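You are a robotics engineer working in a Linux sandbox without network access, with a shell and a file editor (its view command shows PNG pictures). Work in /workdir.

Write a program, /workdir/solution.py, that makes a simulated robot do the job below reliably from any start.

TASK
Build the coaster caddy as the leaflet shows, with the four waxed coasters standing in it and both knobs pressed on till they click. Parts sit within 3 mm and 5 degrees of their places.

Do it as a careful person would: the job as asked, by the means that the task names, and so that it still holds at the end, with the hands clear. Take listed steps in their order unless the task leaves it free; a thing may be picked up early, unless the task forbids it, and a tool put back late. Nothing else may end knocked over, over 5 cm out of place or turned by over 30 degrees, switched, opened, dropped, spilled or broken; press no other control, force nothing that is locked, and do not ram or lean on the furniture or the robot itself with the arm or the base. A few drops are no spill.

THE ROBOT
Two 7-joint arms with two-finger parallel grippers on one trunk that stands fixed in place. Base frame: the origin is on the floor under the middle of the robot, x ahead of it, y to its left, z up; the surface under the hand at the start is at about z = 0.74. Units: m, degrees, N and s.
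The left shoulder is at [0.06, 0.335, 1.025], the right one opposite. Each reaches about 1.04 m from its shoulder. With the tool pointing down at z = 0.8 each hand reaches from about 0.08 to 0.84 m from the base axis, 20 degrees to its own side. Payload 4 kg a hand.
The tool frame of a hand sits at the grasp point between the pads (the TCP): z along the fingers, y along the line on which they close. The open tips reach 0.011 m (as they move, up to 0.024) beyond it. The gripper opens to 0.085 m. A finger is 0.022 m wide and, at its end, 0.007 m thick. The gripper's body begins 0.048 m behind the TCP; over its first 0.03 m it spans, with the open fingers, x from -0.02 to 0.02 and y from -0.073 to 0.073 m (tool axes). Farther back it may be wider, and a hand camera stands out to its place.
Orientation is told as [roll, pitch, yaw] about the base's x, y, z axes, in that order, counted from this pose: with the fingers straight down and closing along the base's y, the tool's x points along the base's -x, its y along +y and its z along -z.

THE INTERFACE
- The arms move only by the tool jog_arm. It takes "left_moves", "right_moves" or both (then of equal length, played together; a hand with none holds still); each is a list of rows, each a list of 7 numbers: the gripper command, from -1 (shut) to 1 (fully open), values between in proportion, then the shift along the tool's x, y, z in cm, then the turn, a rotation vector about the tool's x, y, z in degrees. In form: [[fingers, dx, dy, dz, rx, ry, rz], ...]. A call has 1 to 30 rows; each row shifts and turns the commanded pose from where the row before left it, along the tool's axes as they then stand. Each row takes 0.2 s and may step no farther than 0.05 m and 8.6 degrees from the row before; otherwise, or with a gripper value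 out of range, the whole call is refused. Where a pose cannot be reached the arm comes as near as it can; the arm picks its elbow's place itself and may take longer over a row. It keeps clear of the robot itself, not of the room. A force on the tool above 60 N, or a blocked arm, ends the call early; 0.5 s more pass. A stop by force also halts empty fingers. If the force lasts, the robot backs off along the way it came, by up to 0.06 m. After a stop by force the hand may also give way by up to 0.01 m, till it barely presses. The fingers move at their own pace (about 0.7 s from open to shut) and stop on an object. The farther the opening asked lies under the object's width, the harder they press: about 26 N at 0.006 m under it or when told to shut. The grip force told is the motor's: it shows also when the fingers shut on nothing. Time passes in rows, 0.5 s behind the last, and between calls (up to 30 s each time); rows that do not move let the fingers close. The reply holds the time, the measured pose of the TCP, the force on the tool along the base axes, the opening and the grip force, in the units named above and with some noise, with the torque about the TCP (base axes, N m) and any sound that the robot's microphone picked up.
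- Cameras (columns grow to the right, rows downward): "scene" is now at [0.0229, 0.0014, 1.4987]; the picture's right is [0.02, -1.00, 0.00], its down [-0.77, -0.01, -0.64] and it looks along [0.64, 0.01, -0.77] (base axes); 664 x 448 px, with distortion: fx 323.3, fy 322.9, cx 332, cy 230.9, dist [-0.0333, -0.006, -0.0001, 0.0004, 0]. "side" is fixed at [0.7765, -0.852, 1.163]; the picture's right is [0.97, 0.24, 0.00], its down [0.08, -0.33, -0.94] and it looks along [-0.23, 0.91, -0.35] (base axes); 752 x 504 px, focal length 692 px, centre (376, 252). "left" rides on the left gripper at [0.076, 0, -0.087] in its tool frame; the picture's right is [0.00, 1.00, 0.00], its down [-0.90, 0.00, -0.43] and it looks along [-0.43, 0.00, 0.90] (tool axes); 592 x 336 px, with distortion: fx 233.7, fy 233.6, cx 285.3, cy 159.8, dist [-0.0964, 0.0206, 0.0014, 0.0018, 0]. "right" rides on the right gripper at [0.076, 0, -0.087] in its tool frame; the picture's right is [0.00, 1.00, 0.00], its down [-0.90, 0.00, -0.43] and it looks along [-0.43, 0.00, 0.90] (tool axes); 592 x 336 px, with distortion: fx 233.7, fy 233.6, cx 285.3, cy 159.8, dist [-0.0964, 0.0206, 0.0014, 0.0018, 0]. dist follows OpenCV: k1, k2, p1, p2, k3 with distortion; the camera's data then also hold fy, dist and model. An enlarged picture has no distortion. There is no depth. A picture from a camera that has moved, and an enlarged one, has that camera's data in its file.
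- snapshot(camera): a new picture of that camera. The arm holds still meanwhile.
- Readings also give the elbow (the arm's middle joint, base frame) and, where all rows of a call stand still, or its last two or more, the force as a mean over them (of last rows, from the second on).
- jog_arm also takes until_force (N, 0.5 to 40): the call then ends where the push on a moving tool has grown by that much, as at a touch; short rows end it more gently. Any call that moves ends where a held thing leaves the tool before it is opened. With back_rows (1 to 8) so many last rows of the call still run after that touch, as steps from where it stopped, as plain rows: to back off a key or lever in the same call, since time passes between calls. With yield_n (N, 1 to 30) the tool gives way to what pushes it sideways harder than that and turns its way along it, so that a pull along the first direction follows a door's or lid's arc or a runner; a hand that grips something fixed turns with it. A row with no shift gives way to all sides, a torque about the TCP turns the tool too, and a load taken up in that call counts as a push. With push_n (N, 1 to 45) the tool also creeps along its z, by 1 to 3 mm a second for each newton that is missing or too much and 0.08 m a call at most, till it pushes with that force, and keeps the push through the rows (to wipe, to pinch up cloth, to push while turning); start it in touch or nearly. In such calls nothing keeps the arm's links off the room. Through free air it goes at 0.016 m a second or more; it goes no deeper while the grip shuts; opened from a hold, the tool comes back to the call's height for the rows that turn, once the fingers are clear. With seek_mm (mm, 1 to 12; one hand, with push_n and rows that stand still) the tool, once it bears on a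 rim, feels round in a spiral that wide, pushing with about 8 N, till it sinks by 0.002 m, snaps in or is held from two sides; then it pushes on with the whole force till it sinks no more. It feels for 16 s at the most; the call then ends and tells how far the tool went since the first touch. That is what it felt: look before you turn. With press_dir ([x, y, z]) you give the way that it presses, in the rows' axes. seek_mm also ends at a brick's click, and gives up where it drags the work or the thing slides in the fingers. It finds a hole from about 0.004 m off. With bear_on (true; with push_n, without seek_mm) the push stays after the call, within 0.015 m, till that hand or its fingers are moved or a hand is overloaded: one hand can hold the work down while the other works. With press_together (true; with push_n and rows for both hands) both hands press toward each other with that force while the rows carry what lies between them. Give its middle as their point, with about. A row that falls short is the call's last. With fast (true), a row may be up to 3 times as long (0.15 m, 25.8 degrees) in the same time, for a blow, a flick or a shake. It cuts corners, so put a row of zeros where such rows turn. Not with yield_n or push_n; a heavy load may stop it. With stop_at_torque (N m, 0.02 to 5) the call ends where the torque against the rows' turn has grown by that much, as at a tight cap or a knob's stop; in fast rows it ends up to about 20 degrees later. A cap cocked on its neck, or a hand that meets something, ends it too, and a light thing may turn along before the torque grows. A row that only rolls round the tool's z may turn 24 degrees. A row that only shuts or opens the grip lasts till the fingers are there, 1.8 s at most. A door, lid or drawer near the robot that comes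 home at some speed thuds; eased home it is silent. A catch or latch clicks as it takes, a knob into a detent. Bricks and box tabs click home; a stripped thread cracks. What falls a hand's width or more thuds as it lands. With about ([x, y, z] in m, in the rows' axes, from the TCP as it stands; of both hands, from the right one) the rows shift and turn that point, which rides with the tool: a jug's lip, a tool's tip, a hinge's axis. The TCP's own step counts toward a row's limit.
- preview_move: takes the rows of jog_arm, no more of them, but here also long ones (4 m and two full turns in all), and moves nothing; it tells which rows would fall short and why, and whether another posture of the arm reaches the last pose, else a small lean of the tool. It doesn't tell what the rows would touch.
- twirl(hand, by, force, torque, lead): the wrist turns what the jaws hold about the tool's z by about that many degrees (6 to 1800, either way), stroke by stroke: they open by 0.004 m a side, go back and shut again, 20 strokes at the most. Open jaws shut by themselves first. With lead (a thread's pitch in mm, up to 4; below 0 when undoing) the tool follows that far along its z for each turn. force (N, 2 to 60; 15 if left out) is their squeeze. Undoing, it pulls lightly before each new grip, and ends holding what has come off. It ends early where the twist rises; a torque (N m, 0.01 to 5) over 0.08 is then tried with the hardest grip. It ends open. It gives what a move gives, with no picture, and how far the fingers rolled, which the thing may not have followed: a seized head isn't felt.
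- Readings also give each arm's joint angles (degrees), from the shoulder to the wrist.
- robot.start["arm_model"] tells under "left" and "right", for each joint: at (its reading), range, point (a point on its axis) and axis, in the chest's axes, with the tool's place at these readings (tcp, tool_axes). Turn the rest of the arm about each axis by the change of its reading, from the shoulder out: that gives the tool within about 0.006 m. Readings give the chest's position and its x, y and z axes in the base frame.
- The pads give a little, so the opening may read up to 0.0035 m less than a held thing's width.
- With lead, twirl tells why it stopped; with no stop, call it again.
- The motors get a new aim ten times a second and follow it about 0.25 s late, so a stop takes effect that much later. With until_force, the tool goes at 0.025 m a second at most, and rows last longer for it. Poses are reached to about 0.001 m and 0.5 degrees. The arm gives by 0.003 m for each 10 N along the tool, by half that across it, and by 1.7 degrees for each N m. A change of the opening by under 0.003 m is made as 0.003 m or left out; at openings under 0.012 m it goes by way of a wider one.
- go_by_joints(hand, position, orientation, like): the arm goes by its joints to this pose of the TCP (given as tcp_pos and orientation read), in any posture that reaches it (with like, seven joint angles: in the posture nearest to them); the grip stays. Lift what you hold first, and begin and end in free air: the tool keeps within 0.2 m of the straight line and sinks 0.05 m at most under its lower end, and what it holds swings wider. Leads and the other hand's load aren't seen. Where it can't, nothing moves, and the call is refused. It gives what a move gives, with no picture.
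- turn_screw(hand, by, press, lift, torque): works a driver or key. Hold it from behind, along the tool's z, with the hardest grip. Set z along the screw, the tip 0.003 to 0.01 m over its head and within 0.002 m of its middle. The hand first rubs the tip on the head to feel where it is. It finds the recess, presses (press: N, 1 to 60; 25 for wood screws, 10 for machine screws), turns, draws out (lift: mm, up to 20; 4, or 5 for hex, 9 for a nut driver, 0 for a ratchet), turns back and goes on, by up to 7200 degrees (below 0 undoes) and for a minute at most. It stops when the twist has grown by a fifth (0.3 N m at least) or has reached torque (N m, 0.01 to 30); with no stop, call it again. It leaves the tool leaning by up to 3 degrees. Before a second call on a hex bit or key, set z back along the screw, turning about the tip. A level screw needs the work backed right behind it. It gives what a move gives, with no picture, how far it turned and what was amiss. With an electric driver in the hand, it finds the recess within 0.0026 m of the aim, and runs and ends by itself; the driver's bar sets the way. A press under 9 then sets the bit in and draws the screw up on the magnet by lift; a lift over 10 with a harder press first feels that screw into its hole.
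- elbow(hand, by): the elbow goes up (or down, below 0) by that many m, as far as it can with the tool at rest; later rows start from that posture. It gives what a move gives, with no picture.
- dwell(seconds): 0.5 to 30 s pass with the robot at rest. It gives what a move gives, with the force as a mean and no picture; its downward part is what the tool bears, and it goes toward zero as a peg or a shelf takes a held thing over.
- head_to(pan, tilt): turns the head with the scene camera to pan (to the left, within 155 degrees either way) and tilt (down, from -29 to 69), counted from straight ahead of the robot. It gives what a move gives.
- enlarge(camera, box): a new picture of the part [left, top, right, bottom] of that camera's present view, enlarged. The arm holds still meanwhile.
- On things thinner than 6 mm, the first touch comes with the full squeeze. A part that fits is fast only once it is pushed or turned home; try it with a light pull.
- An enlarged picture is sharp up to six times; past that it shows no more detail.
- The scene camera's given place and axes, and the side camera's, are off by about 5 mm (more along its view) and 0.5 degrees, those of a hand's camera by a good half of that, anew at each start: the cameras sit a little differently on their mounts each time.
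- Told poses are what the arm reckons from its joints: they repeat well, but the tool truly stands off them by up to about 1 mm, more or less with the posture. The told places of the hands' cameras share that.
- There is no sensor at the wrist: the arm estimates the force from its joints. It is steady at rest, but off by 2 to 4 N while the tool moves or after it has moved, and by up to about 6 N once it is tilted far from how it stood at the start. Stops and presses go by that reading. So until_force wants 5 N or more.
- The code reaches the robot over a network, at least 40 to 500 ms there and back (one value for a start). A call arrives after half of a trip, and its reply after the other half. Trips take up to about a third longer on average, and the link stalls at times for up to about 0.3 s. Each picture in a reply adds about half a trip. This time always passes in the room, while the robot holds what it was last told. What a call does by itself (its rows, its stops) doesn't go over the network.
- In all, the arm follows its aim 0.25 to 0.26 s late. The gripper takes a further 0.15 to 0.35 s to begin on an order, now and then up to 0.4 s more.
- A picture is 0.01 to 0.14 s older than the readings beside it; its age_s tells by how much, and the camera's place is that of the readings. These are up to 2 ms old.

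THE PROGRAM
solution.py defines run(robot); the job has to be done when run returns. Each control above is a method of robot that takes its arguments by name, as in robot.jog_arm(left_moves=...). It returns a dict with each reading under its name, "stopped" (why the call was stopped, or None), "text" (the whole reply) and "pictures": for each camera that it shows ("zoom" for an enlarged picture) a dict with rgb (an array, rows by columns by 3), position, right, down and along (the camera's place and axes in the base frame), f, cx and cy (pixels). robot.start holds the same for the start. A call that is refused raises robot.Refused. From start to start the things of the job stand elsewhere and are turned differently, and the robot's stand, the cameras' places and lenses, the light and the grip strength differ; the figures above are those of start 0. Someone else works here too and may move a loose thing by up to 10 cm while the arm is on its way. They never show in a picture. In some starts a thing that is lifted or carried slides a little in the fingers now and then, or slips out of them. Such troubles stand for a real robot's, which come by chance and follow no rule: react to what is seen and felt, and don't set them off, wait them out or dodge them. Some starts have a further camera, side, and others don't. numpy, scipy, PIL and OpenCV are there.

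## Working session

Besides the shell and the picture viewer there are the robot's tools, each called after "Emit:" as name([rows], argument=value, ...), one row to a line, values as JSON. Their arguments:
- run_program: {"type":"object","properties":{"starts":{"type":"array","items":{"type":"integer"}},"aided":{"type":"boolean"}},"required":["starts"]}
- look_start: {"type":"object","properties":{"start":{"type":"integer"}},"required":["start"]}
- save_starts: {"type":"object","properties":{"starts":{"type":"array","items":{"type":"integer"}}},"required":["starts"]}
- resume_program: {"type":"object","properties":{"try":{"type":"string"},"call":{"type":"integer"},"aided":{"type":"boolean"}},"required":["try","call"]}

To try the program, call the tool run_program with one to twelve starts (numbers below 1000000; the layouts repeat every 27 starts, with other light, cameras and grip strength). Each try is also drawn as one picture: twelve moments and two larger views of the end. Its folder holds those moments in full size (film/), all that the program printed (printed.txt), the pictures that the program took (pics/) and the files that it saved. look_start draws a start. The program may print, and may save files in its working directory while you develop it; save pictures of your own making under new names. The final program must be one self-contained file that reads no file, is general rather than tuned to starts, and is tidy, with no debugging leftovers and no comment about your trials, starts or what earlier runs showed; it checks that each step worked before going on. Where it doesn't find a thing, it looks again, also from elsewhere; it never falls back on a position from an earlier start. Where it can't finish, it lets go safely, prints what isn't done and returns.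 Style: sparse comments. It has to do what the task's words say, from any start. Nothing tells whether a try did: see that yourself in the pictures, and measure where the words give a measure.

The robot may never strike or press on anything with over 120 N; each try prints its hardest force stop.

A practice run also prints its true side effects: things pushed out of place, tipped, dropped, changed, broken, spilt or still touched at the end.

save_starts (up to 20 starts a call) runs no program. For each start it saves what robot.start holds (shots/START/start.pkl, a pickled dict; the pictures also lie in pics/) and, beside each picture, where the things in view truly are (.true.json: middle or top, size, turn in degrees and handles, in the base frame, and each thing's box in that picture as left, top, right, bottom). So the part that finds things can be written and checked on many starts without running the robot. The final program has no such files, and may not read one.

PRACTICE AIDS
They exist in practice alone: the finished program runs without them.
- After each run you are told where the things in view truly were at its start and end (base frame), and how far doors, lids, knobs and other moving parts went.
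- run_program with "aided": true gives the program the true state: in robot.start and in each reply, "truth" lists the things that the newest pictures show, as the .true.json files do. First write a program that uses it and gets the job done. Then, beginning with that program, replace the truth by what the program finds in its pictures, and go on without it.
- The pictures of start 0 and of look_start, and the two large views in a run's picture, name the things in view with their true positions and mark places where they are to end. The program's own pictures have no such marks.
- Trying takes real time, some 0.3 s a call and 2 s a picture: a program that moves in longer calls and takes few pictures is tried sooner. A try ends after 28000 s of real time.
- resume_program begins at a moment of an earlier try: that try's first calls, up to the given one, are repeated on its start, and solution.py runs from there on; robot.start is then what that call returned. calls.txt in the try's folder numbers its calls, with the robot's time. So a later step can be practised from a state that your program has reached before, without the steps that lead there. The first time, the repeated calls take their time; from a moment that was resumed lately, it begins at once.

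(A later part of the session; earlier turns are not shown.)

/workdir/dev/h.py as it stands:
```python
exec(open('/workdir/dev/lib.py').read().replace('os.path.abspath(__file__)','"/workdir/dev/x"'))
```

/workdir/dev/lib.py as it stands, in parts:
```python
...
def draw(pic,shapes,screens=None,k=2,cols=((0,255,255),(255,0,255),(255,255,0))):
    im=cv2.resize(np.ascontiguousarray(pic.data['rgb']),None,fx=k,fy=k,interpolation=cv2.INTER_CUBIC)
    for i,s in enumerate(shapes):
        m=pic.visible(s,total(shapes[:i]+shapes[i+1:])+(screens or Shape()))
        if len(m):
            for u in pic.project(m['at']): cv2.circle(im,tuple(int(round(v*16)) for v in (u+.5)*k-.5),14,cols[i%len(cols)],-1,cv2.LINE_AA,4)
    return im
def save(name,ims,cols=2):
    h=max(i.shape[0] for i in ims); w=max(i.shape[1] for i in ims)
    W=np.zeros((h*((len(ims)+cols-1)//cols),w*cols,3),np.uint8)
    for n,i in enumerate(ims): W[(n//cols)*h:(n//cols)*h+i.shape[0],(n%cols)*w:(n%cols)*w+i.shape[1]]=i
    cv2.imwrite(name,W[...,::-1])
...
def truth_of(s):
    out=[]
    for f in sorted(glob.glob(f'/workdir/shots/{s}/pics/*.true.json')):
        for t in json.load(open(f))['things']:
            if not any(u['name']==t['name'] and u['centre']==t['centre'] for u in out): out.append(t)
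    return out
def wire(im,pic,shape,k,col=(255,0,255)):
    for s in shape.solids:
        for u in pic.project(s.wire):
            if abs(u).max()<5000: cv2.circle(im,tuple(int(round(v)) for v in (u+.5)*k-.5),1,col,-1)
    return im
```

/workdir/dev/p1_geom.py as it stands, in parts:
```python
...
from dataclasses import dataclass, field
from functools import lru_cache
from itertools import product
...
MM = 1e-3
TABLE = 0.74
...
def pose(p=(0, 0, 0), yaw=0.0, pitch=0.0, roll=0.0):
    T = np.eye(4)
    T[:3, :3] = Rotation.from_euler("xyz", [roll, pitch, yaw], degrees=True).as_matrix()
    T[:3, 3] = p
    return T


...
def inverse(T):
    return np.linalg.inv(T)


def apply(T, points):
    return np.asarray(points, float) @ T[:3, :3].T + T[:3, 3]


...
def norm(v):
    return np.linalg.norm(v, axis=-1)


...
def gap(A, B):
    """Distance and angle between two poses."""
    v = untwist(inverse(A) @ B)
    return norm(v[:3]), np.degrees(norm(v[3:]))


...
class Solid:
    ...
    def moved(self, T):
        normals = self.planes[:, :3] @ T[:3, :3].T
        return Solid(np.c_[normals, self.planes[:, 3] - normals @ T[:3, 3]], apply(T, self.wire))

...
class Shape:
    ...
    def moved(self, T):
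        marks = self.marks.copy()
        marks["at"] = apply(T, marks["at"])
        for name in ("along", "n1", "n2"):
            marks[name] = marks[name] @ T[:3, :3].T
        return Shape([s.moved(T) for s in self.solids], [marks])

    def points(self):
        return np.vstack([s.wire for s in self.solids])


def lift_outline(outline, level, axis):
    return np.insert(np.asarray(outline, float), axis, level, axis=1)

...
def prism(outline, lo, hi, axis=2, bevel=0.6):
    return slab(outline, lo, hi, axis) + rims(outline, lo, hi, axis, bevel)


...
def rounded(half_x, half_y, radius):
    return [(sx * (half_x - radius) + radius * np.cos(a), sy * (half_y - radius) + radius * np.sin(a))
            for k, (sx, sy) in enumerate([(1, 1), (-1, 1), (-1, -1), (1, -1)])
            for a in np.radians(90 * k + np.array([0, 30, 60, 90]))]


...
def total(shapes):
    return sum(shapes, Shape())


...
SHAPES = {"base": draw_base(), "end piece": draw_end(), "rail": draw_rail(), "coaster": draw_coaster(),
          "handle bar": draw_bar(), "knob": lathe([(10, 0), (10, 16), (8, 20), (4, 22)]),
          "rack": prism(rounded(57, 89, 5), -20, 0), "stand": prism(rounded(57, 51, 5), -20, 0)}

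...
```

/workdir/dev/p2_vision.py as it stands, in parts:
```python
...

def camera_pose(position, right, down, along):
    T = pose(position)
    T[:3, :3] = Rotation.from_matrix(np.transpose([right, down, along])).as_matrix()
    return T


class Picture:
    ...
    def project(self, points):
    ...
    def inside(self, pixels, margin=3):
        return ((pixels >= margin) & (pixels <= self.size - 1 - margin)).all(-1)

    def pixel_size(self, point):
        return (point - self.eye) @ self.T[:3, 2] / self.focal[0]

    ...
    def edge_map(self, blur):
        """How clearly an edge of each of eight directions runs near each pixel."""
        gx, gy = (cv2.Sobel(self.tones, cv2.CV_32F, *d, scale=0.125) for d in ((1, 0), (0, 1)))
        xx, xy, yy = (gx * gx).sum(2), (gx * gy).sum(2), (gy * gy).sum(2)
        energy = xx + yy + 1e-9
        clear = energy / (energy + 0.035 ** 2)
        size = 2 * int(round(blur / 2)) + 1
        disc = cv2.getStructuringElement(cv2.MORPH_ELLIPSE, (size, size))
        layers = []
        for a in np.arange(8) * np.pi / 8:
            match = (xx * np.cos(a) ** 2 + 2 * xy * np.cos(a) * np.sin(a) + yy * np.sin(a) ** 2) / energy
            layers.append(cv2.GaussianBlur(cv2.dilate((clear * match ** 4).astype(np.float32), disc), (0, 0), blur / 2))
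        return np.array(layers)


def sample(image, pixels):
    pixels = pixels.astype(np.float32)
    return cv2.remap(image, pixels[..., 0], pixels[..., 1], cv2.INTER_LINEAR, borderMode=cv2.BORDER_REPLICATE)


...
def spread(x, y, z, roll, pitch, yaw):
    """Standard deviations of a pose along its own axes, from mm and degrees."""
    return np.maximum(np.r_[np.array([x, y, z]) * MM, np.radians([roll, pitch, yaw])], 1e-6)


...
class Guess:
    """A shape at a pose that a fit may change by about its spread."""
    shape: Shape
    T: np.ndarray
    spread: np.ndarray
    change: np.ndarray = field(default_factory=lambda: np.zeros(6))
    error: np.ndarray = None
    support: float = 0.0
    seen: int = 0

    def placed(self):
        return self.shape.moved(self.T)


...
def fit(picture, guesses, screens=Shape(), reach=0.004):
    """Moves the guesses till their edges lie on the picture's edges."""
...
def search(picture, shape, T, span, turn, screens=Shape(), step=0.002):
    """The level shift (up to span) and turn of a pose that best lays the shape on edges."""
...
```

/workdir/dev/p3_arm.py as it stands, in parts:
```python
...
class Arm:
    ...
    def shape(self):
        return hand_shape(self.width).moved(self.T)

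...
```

View /workdir/tmp/a.png

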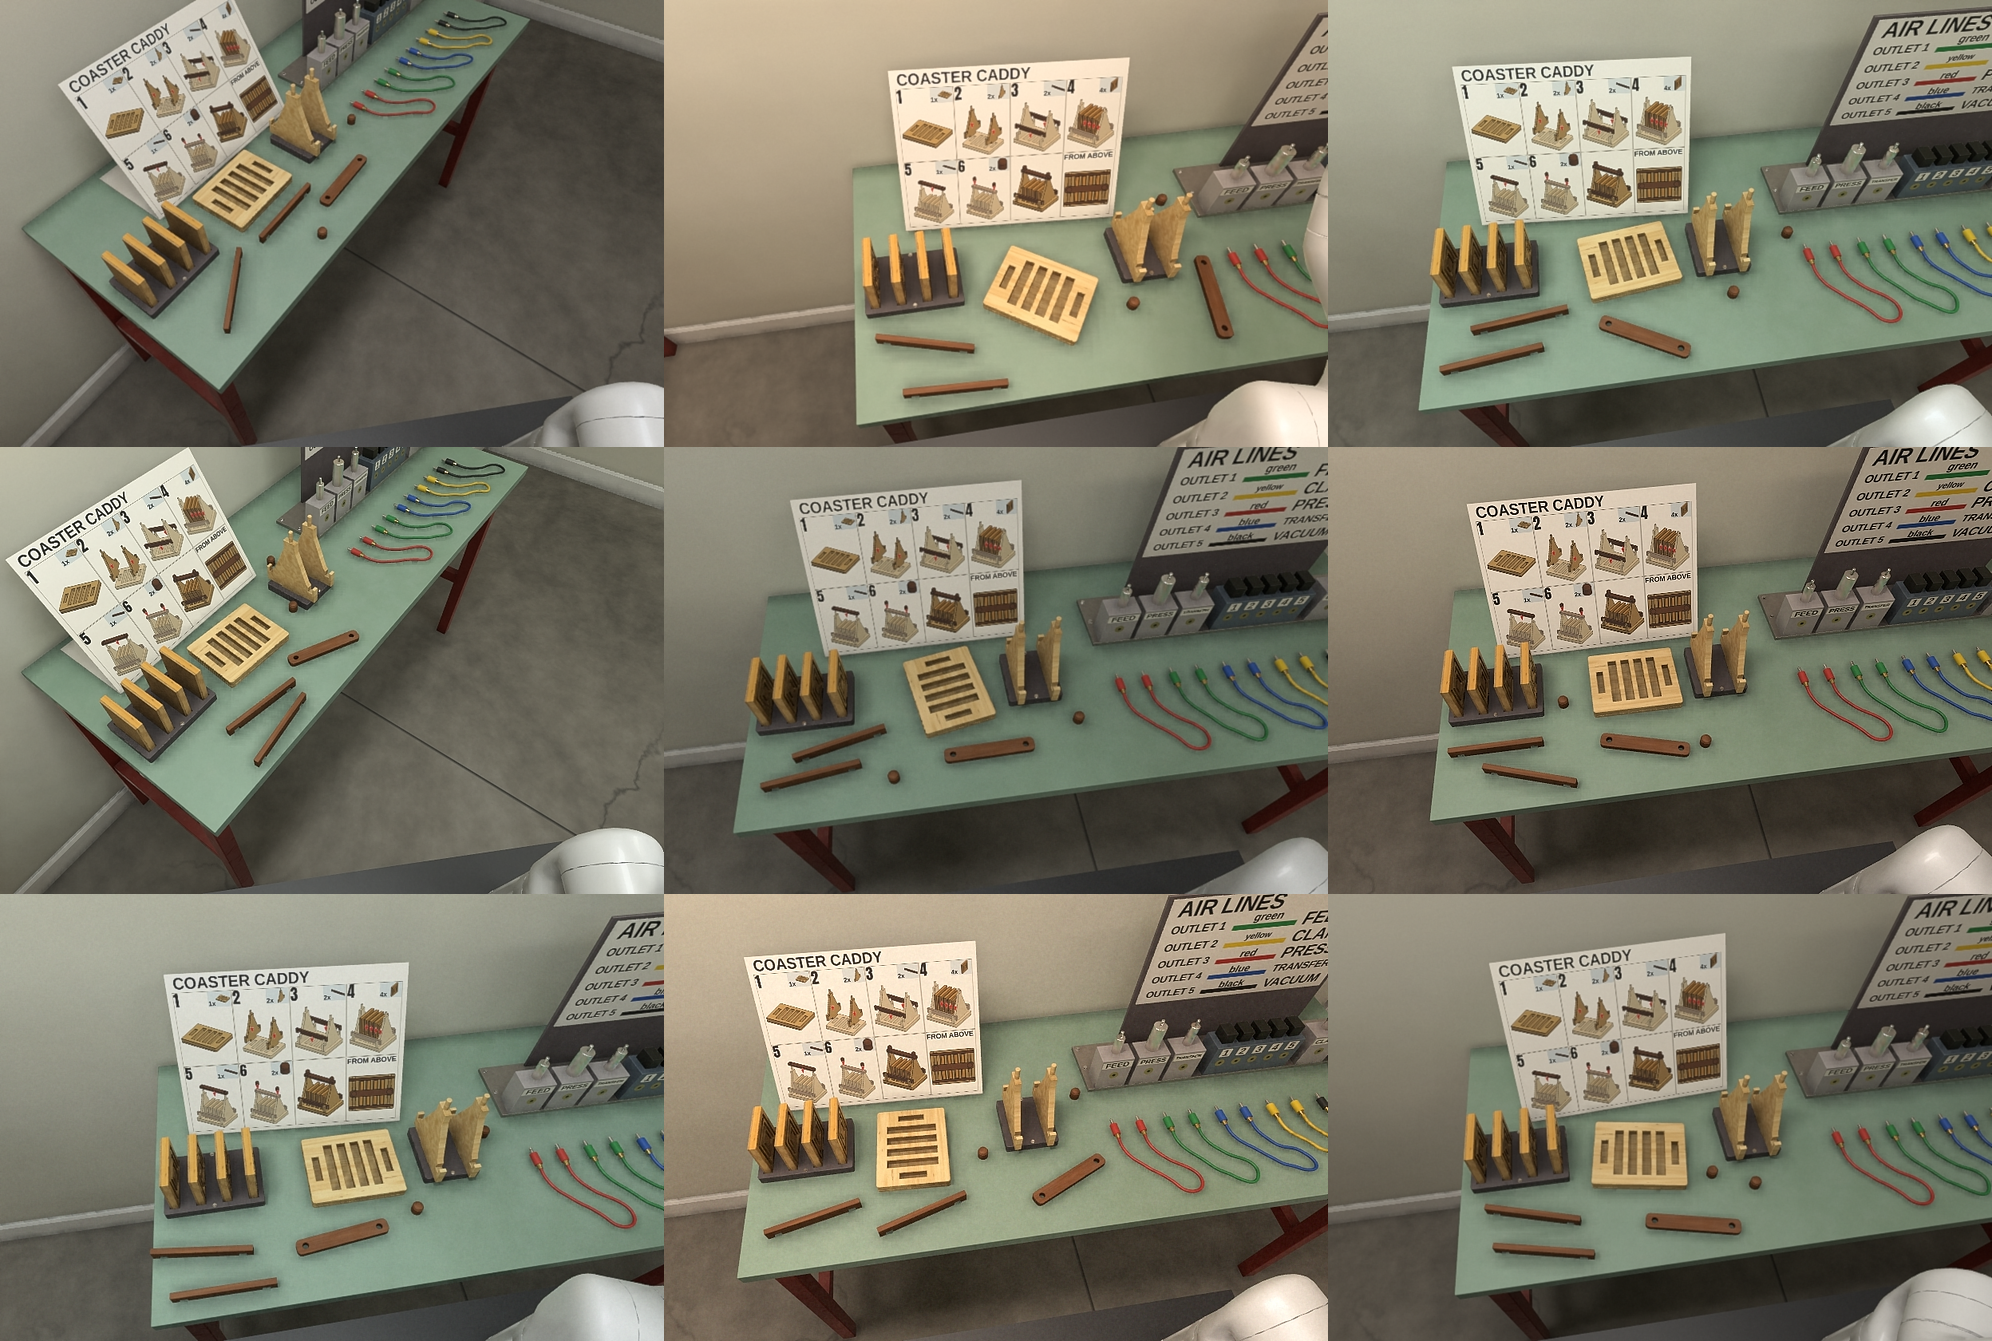

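```bash
cd /workdir; python3 - <<'E'
s=open('dev/p1_geom.py').read()
s=s.replace('''"rack": prism(rounded(57, 89, 5), -20, 0), "stand": prism(rounded(57, 51, 5), -20, 0)}''','''"rack": prism(rounded(57, 89, 5), -20, 0), "stand": prism(rounded(57, 51, 5), -20, 0),
          "leaflet": prism([(0, 0), (193, 0), (134, 265)], -210, 210, 0, 0.0)}''')
s=s.replace('''    def points(self):
        return np.vstack([s.wire for s in self.solids])
''','''    def points(self):
        return np.vstack([s.wire for s in self.solids])

    def distance(self, points):
        return np.min([s.distance(points) for s in self.solids], 0)
''')
open('dev/p1_geom.py','w').write(s)
s=open('dev/p2_vision.py').read()
s=s.replace('''def sample(image, pixels):''','''    @cached_property
    def woods(self):
        """How much each pixel looks like pale wood or walnut, judged against the green bench."""
        pixels = self.project(BENCH)
        tones = sample(self.tones, pixels[None, self.inside(pixels)])[0]
        tones = tones[tones[:, 0] > np.percentile(tones[:, 0], 30)]
        bench = np.median(tones[tones[:, 1] <= np.percentile(tones[:, 1], 15)], 0)
        red, yellow = (self.tones[..., 1] - bench[1]) / 2, self.tones[..., 2] - bench[2]
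        wood = ramp(red, 0.15, 0.25) * ramp(yellow, 0.0, 0.1) * ramp(red, 0.85, 0.7)
        return {"pale": wood * ramp(red - yellow, 0.22, 0.14) * ramp(yellow, 1.1, 0.9),
                "walnut": wood * ramp(red - yellow, 0.1, 0.18) * ramp(red, 0.28, 0.38)}

    def without(self, image, shape):
        image = image.copy()
        for solid in self.hand.solids + shape.solids:
            ahead = solid.wire[self.pixel_size(solid.wire) > 2e-5]
            if len(ahead) > 2:
                cv2.fillConvexPoly(image, cv2.convexHull(self.project(ahead).clip(-3000, 3000).astype(np.int32)), 0)
        return image


def ramp(values, zero, one):
    return np.clip((values - zero) / (one - zero), 0, 1).astype(np.float32)


def sample(image, pixels):''').replace('''np.array(layers)


    @cached''','''np.array(layers)

    @cached''')
s=s.replace('''def camera_pose(''','''BENCH = np.array([(x, y, TABLE) for x in np.arange(0.16, 1.0, 0.007) for y in np.arange(-0.66, 0.46, 0.007)])


def camera_pose(''',1)
s+='''

def probes(shape):
    """Points inside a shape, and a level ring round it."""
    corners = shape.points()
    cloud = np.random.default_rng(0).uniform(corners.min(0) - 0.02, corners.max(0) + 0.02, (6000, 3))
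    core = cloud[shape.distance(cloud) < -0.002][:60]
    cloud[:, 2] = core[:, 2].mean()
    return core, cloud[abs(shape.distance(cloud) - 0.013) < 0.003][:40]


def likeness(picture, image, points, places):
    pixels = picture.project(points + places[:, None])
    return (sample(image, pixels) * picture.inside(pixels, 0)).mean(1)


def detect(picture, shape, wood, rest, screens, body=None, turn=180):
    """The best fit of a shape that lies anywhere on the bench as rest shows, or None.

    The body is the part of the shape that is made of that wood. Its colour
    proposes poses, and the edges judge them.
    """
    image = picture.without(picture.woods[wood], screens)
    core, ring = probes((body or shape).moved(rest))
    places = BENCH - (0, 0, TABLE)
    pixels = picture.project(places + core.mean(0))
    near = sample(cv2.dilate(image, np.ones((9, 9))), pixels[None])[0]
    places = places[(near > 0.5) & picture.inside(pixels)]
    proposals = []
    for yaw in np.arange(0, turn, 6) if len(places) else []:
        R = pose(yaw=yaw)
        scores = likeness(picture, image, apply(R, core), places) - 0.6 * likeness(picture, image, apply(R, ring), places)
        proposals += [(scores[i], pose(places[i], yaw)) for i in np.argsort(-scores)[:40] if scores[i] > 0.3]
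    best, tried = None, []
    for _, P in sorted(proposals, key=lambda proposal: -proposal[0]):
        if len(tried) < 5 and all(d > 0.02 or 20 < a < turn - 20 for d, a in (gap(P, Q) for Q in tried)):
            tried.append(P)
            guess = refit(picture, shape, P @ rest, screens, 0.012, 8 if turn > 6 else 0)
            colour = likeness(picture, image, apply(guess.T @ inverse(rest), core), np.zeros((1, 3)))[0]
            guess.score = guess.support * colour
            if colour > 0.5 and guess.seen > 8 and (best is None or guess.score > best.score):
                best = guess
    return best


def refit(picture, shape, T, screens, span, turn):
    """Fits a shape that lies level, within this span and turn of T."""
    upright = pose(T[:3, 3])
    guess = Guess(shape.moved(inverse(upright) @ T), upright, spread(5, 5, 1, 0.2, 0.2, 2 if turn else 0))
    if span:
        guess.T = search(picture, guess.shape, upright, span, turn, screens)[1]
    fit(picture, [guess], screens, 0.003)
    guess.shape, guess.T = shape, guess.T @ inverse(upright) @ T
    return guess
'''
s=s.replace('''    seen: int = 0
''','''    seen: int = 0
    score: float = 0.0
''')
open('dev/p2_vision.py','w').write(s)
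s=open('dev/p1_geom.py').read().replace('import lru_cache','import cached_property, lru_cache'); open('dev/p1_geom.py','w').write(s)
E
cat > tmp/a.py <<'E'
exec(open('dev/h.py').read())
fs=sorted(glob.glob('runs/01[01]_*/log.pkl'))
CO=total(SHAPES['coaster'].moved(pose((0,y*MM,-.015))) for y in(-69,-23,23,69))
EN=total(SHAPES['end piece'].moved(pose((0,y*MM,0))) for y in(-32,32))
ims=[]
for f in fs:
    data,tr=pickle.load(open(f,'rb'))[1]
    p=Picture(data); known=[]; t0=time.time(); out=[]
    def do(name,shape,wood,z,body=None,turn=180,key=None):
        g=detect(p,shape,wood,pose((0,0,z)),total(known),body,turn)
        if g is None: out.append(name+' none'); return
        cs=np.array([t['centre'][:2] for t in tr if (key or name) in t['name']])
        if body: cs=cs.mean(0)[None]
        out.append('%s %.2f/%.2f e%.0f'%(name[:4],g.support,g.score/max(g.support,.01),norm(cs-g.T[:2,3]).min()*1000))
        known.append(g.placed()); return g.T
    do('base',SHAPES['base'],'pale',.76)
    R=do('rack',SHAPES['rack']+CO,'pale',.76,CO,key='waxed'); S=do('stand',SHAPES['stand']+EN,'pale',.76,EN,key='end piece')
    u=S[:3,3]-R[:3,3]; B=pose([*S[:2,3],TABLE],np.degrees(np.arctan2(u[1],u[0])))
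    sc,L=search(p,SHAPES['leaflet'],B@pose((-.225,.103,0)),.09,6,total(known),.004)
    g=refit(p,SHAPES['leaflet'],L,total(known),0,1); known.append(g.placed())
    lt=[t for t in truth_of(int(f.split('start')[1].split('/')[0])%27) if 'leaflet' in t['name']]
    out.append('leaf %.2f e%.0f'%(g.support,norm(apply(g.T,[0,.0965,0])[:2]-lt[0]['centre'][:2])*1000 if lt else -1))
    do('handle bar',SHAPES['handle bar'],'walnut',.74)
    for k in range(2): do('rail',SHAPES['rail'],'walnut',.74)
    for k in range(3): do('knob',SHAPES['knob'],'walnut',.74,turn=6)
    print(f[14:16],'%.0fs'%(time.time()-t0),' | '.join(out))
    ims.append(draw(p,known,k=1.5))
save('tmp/a.png',ims[:4],2)
E
python3 tmp/a.py
```

```text
27 6s base 0.89/1.00 e8 | rack 0.80/1.00 e9 | stan 0.78/1.00 e9 | leaf 0.55 e-1 | hand 0.52/0.99 e8 | rail 0.74/1.00 e8 | rail 0.73/0.96 e8 | knob 0.65/0.93 e9 | knob 0.54/0.89 e8 | knob none
48 5s base 0.96/0.92 e4 | rack 0.77/0.99 e2 | stan 0.74/1.00 e5 | leaf 0.69 e-1 | hand 0.70/0.98 e9 | rail 0.89/0.99 e4 | rail 0.86/1.00 e5 | knob 0.73/0.98 e8 | knob 0.60/0.91 e14 | knob none
28 6s base 0.97/1.00 e9 | rack 0.70/0.93 e8 | stan 0.82/1.00 e12 | leaf 0.77 e7 | hand 0.75/0.98 e8 | rail 0.95/0.99 e7 | rail 0.86/0.98 e8 | knob 0.69/0.96 e14 | knob 0.65/0.97 e11 | knob none
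29 6s base 0.93/1.00 e1 | rack 0.83/0.99 e3 | stan 0.85/1.00 e2 | leaf 0.66 e7 | hand 0.76/0.98 e1 | rail 0.90/0.99 e1 | rail 0.91/0.98 e1 | knob 1.00/0.68 e2 | knob 0.95/0.66 e7 | knob none
30 6s base 0.89/1.00 e14 | rack 0.72/0.96 e11 | stan 0.74/1.00 e15 | leaf 0.55 e9 | hand 0.76/0.98 e13 | rail 0.95/0.98 e12 | rail 0.94/0.99 e12 | knob 0.73/0.98 e15 | knob 0.67/0.98 e14 | knob none
31 6s base 0.99/1.00 e3 | rack 0.73/0.92 e5 | stan 0.86/1.00 e1 | leaf 0.80 e11 | hand 0.83/0.98 e3 | rail 0.91/0.98 e5 | rail 0.88/0.97 e6 | knob 0.92/0.95 e4 | knob 0.88/0.99 e1 | knob none
32 5s base 0.95/0.99 e12 | rack 0.73/0.97 e13 | stan 0.85/1.00 e14 | leaf 0.70 e18 | hand 0.90/0.97 e11 | rail 0.97/1.00 e10 | rail 0.91/0.99 e10 | knob 0.68/0.98 e11 | knob 1.00/0.51 e16 | knob none
33 6s base 0.92/0.96 e10 | rack 0.64/0.90 e15 | stan 0.81/1.00 e8 | leaf 0.73 e17 | hand 0.91/0.97 e6 | rail 0.90/0.94 e11 | rail 0.90/0.93 e14 | knob 0.81/0.93 e11 | knob 0.73/0.97 e10 | knob 0.54/0.56 e376
34 6s base 0.93/1.00 e5 | rack 0.74/0.96 e4 | stan 0.77/1.00 e5 | leaf 0.67 e10 | hand 0.85/0.97 e6 | rail 0.84/0.99 e4 | rail 0.82/0.99 e4 | knob 0.69/0.97 e6 | knob 0.69/0.96 e6 | knob none
35 6s base 0.85/1.00 e3 | rack 0.74/0.97 e3 | stan 0.88/0.98 e5 | leaf 0.72 e-1 | hand 0.81/0.96 e5 | rail 0.92/0.99 e2 | rail 0.86/0.98 e2 | knob 0.85/0.97 e6 | knob 0.77/0.96 e9 | knob none
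36 6s base 0.90/1.00 e14 | rack 0.72/0.96 e16 | stan 0.82/1.00 e13 | leaf 0.74 e8 | hand 0.80/0.99 e13 | rail 0.90/0.98 e17 | rail 0.92/0.95 e18 | knob 0.88/0.98 e11 | knob 0.69/0.93 e15 | knob none
37 6s base 0.98/0.99 e7 | rack 0.76/0.90 e7 | stan 0.78/1.00 e6 | leaf 0.54 e16 | hand 0.88/0.98 e7 | rail 0.89/0.99 e9 | rail 0.86/0.97 e9 | knob 0.77/0.98 e7 | knob 0.71/0.96 e8 | knob none
38 6s base 0.98/1.00 e3 | rack 0.70/0.99 e4 | stan 0.78/1.00 e2 | leaf 0.55 e7 | hand 0.96/0.98 e4 | rail 0.94/0.98 e5 | rail 0.93/0.98 e5 | knob 0.92/0.97 e2 | knob 0.85/0.97 e2 | knob none
39 5s base 0.93/1.00 e5 | rack 0.69/0.96 e5 | stan 0.77/0.98 e5 | leaf 0.65 e9 | hand 0.75/0.96 e5 | rail 0.84/1.00 e5 | rail 0.77/0.99 e5 | knob 0.62/0.99 e5 | knob 0.62/0.98 e6 | knob none
```

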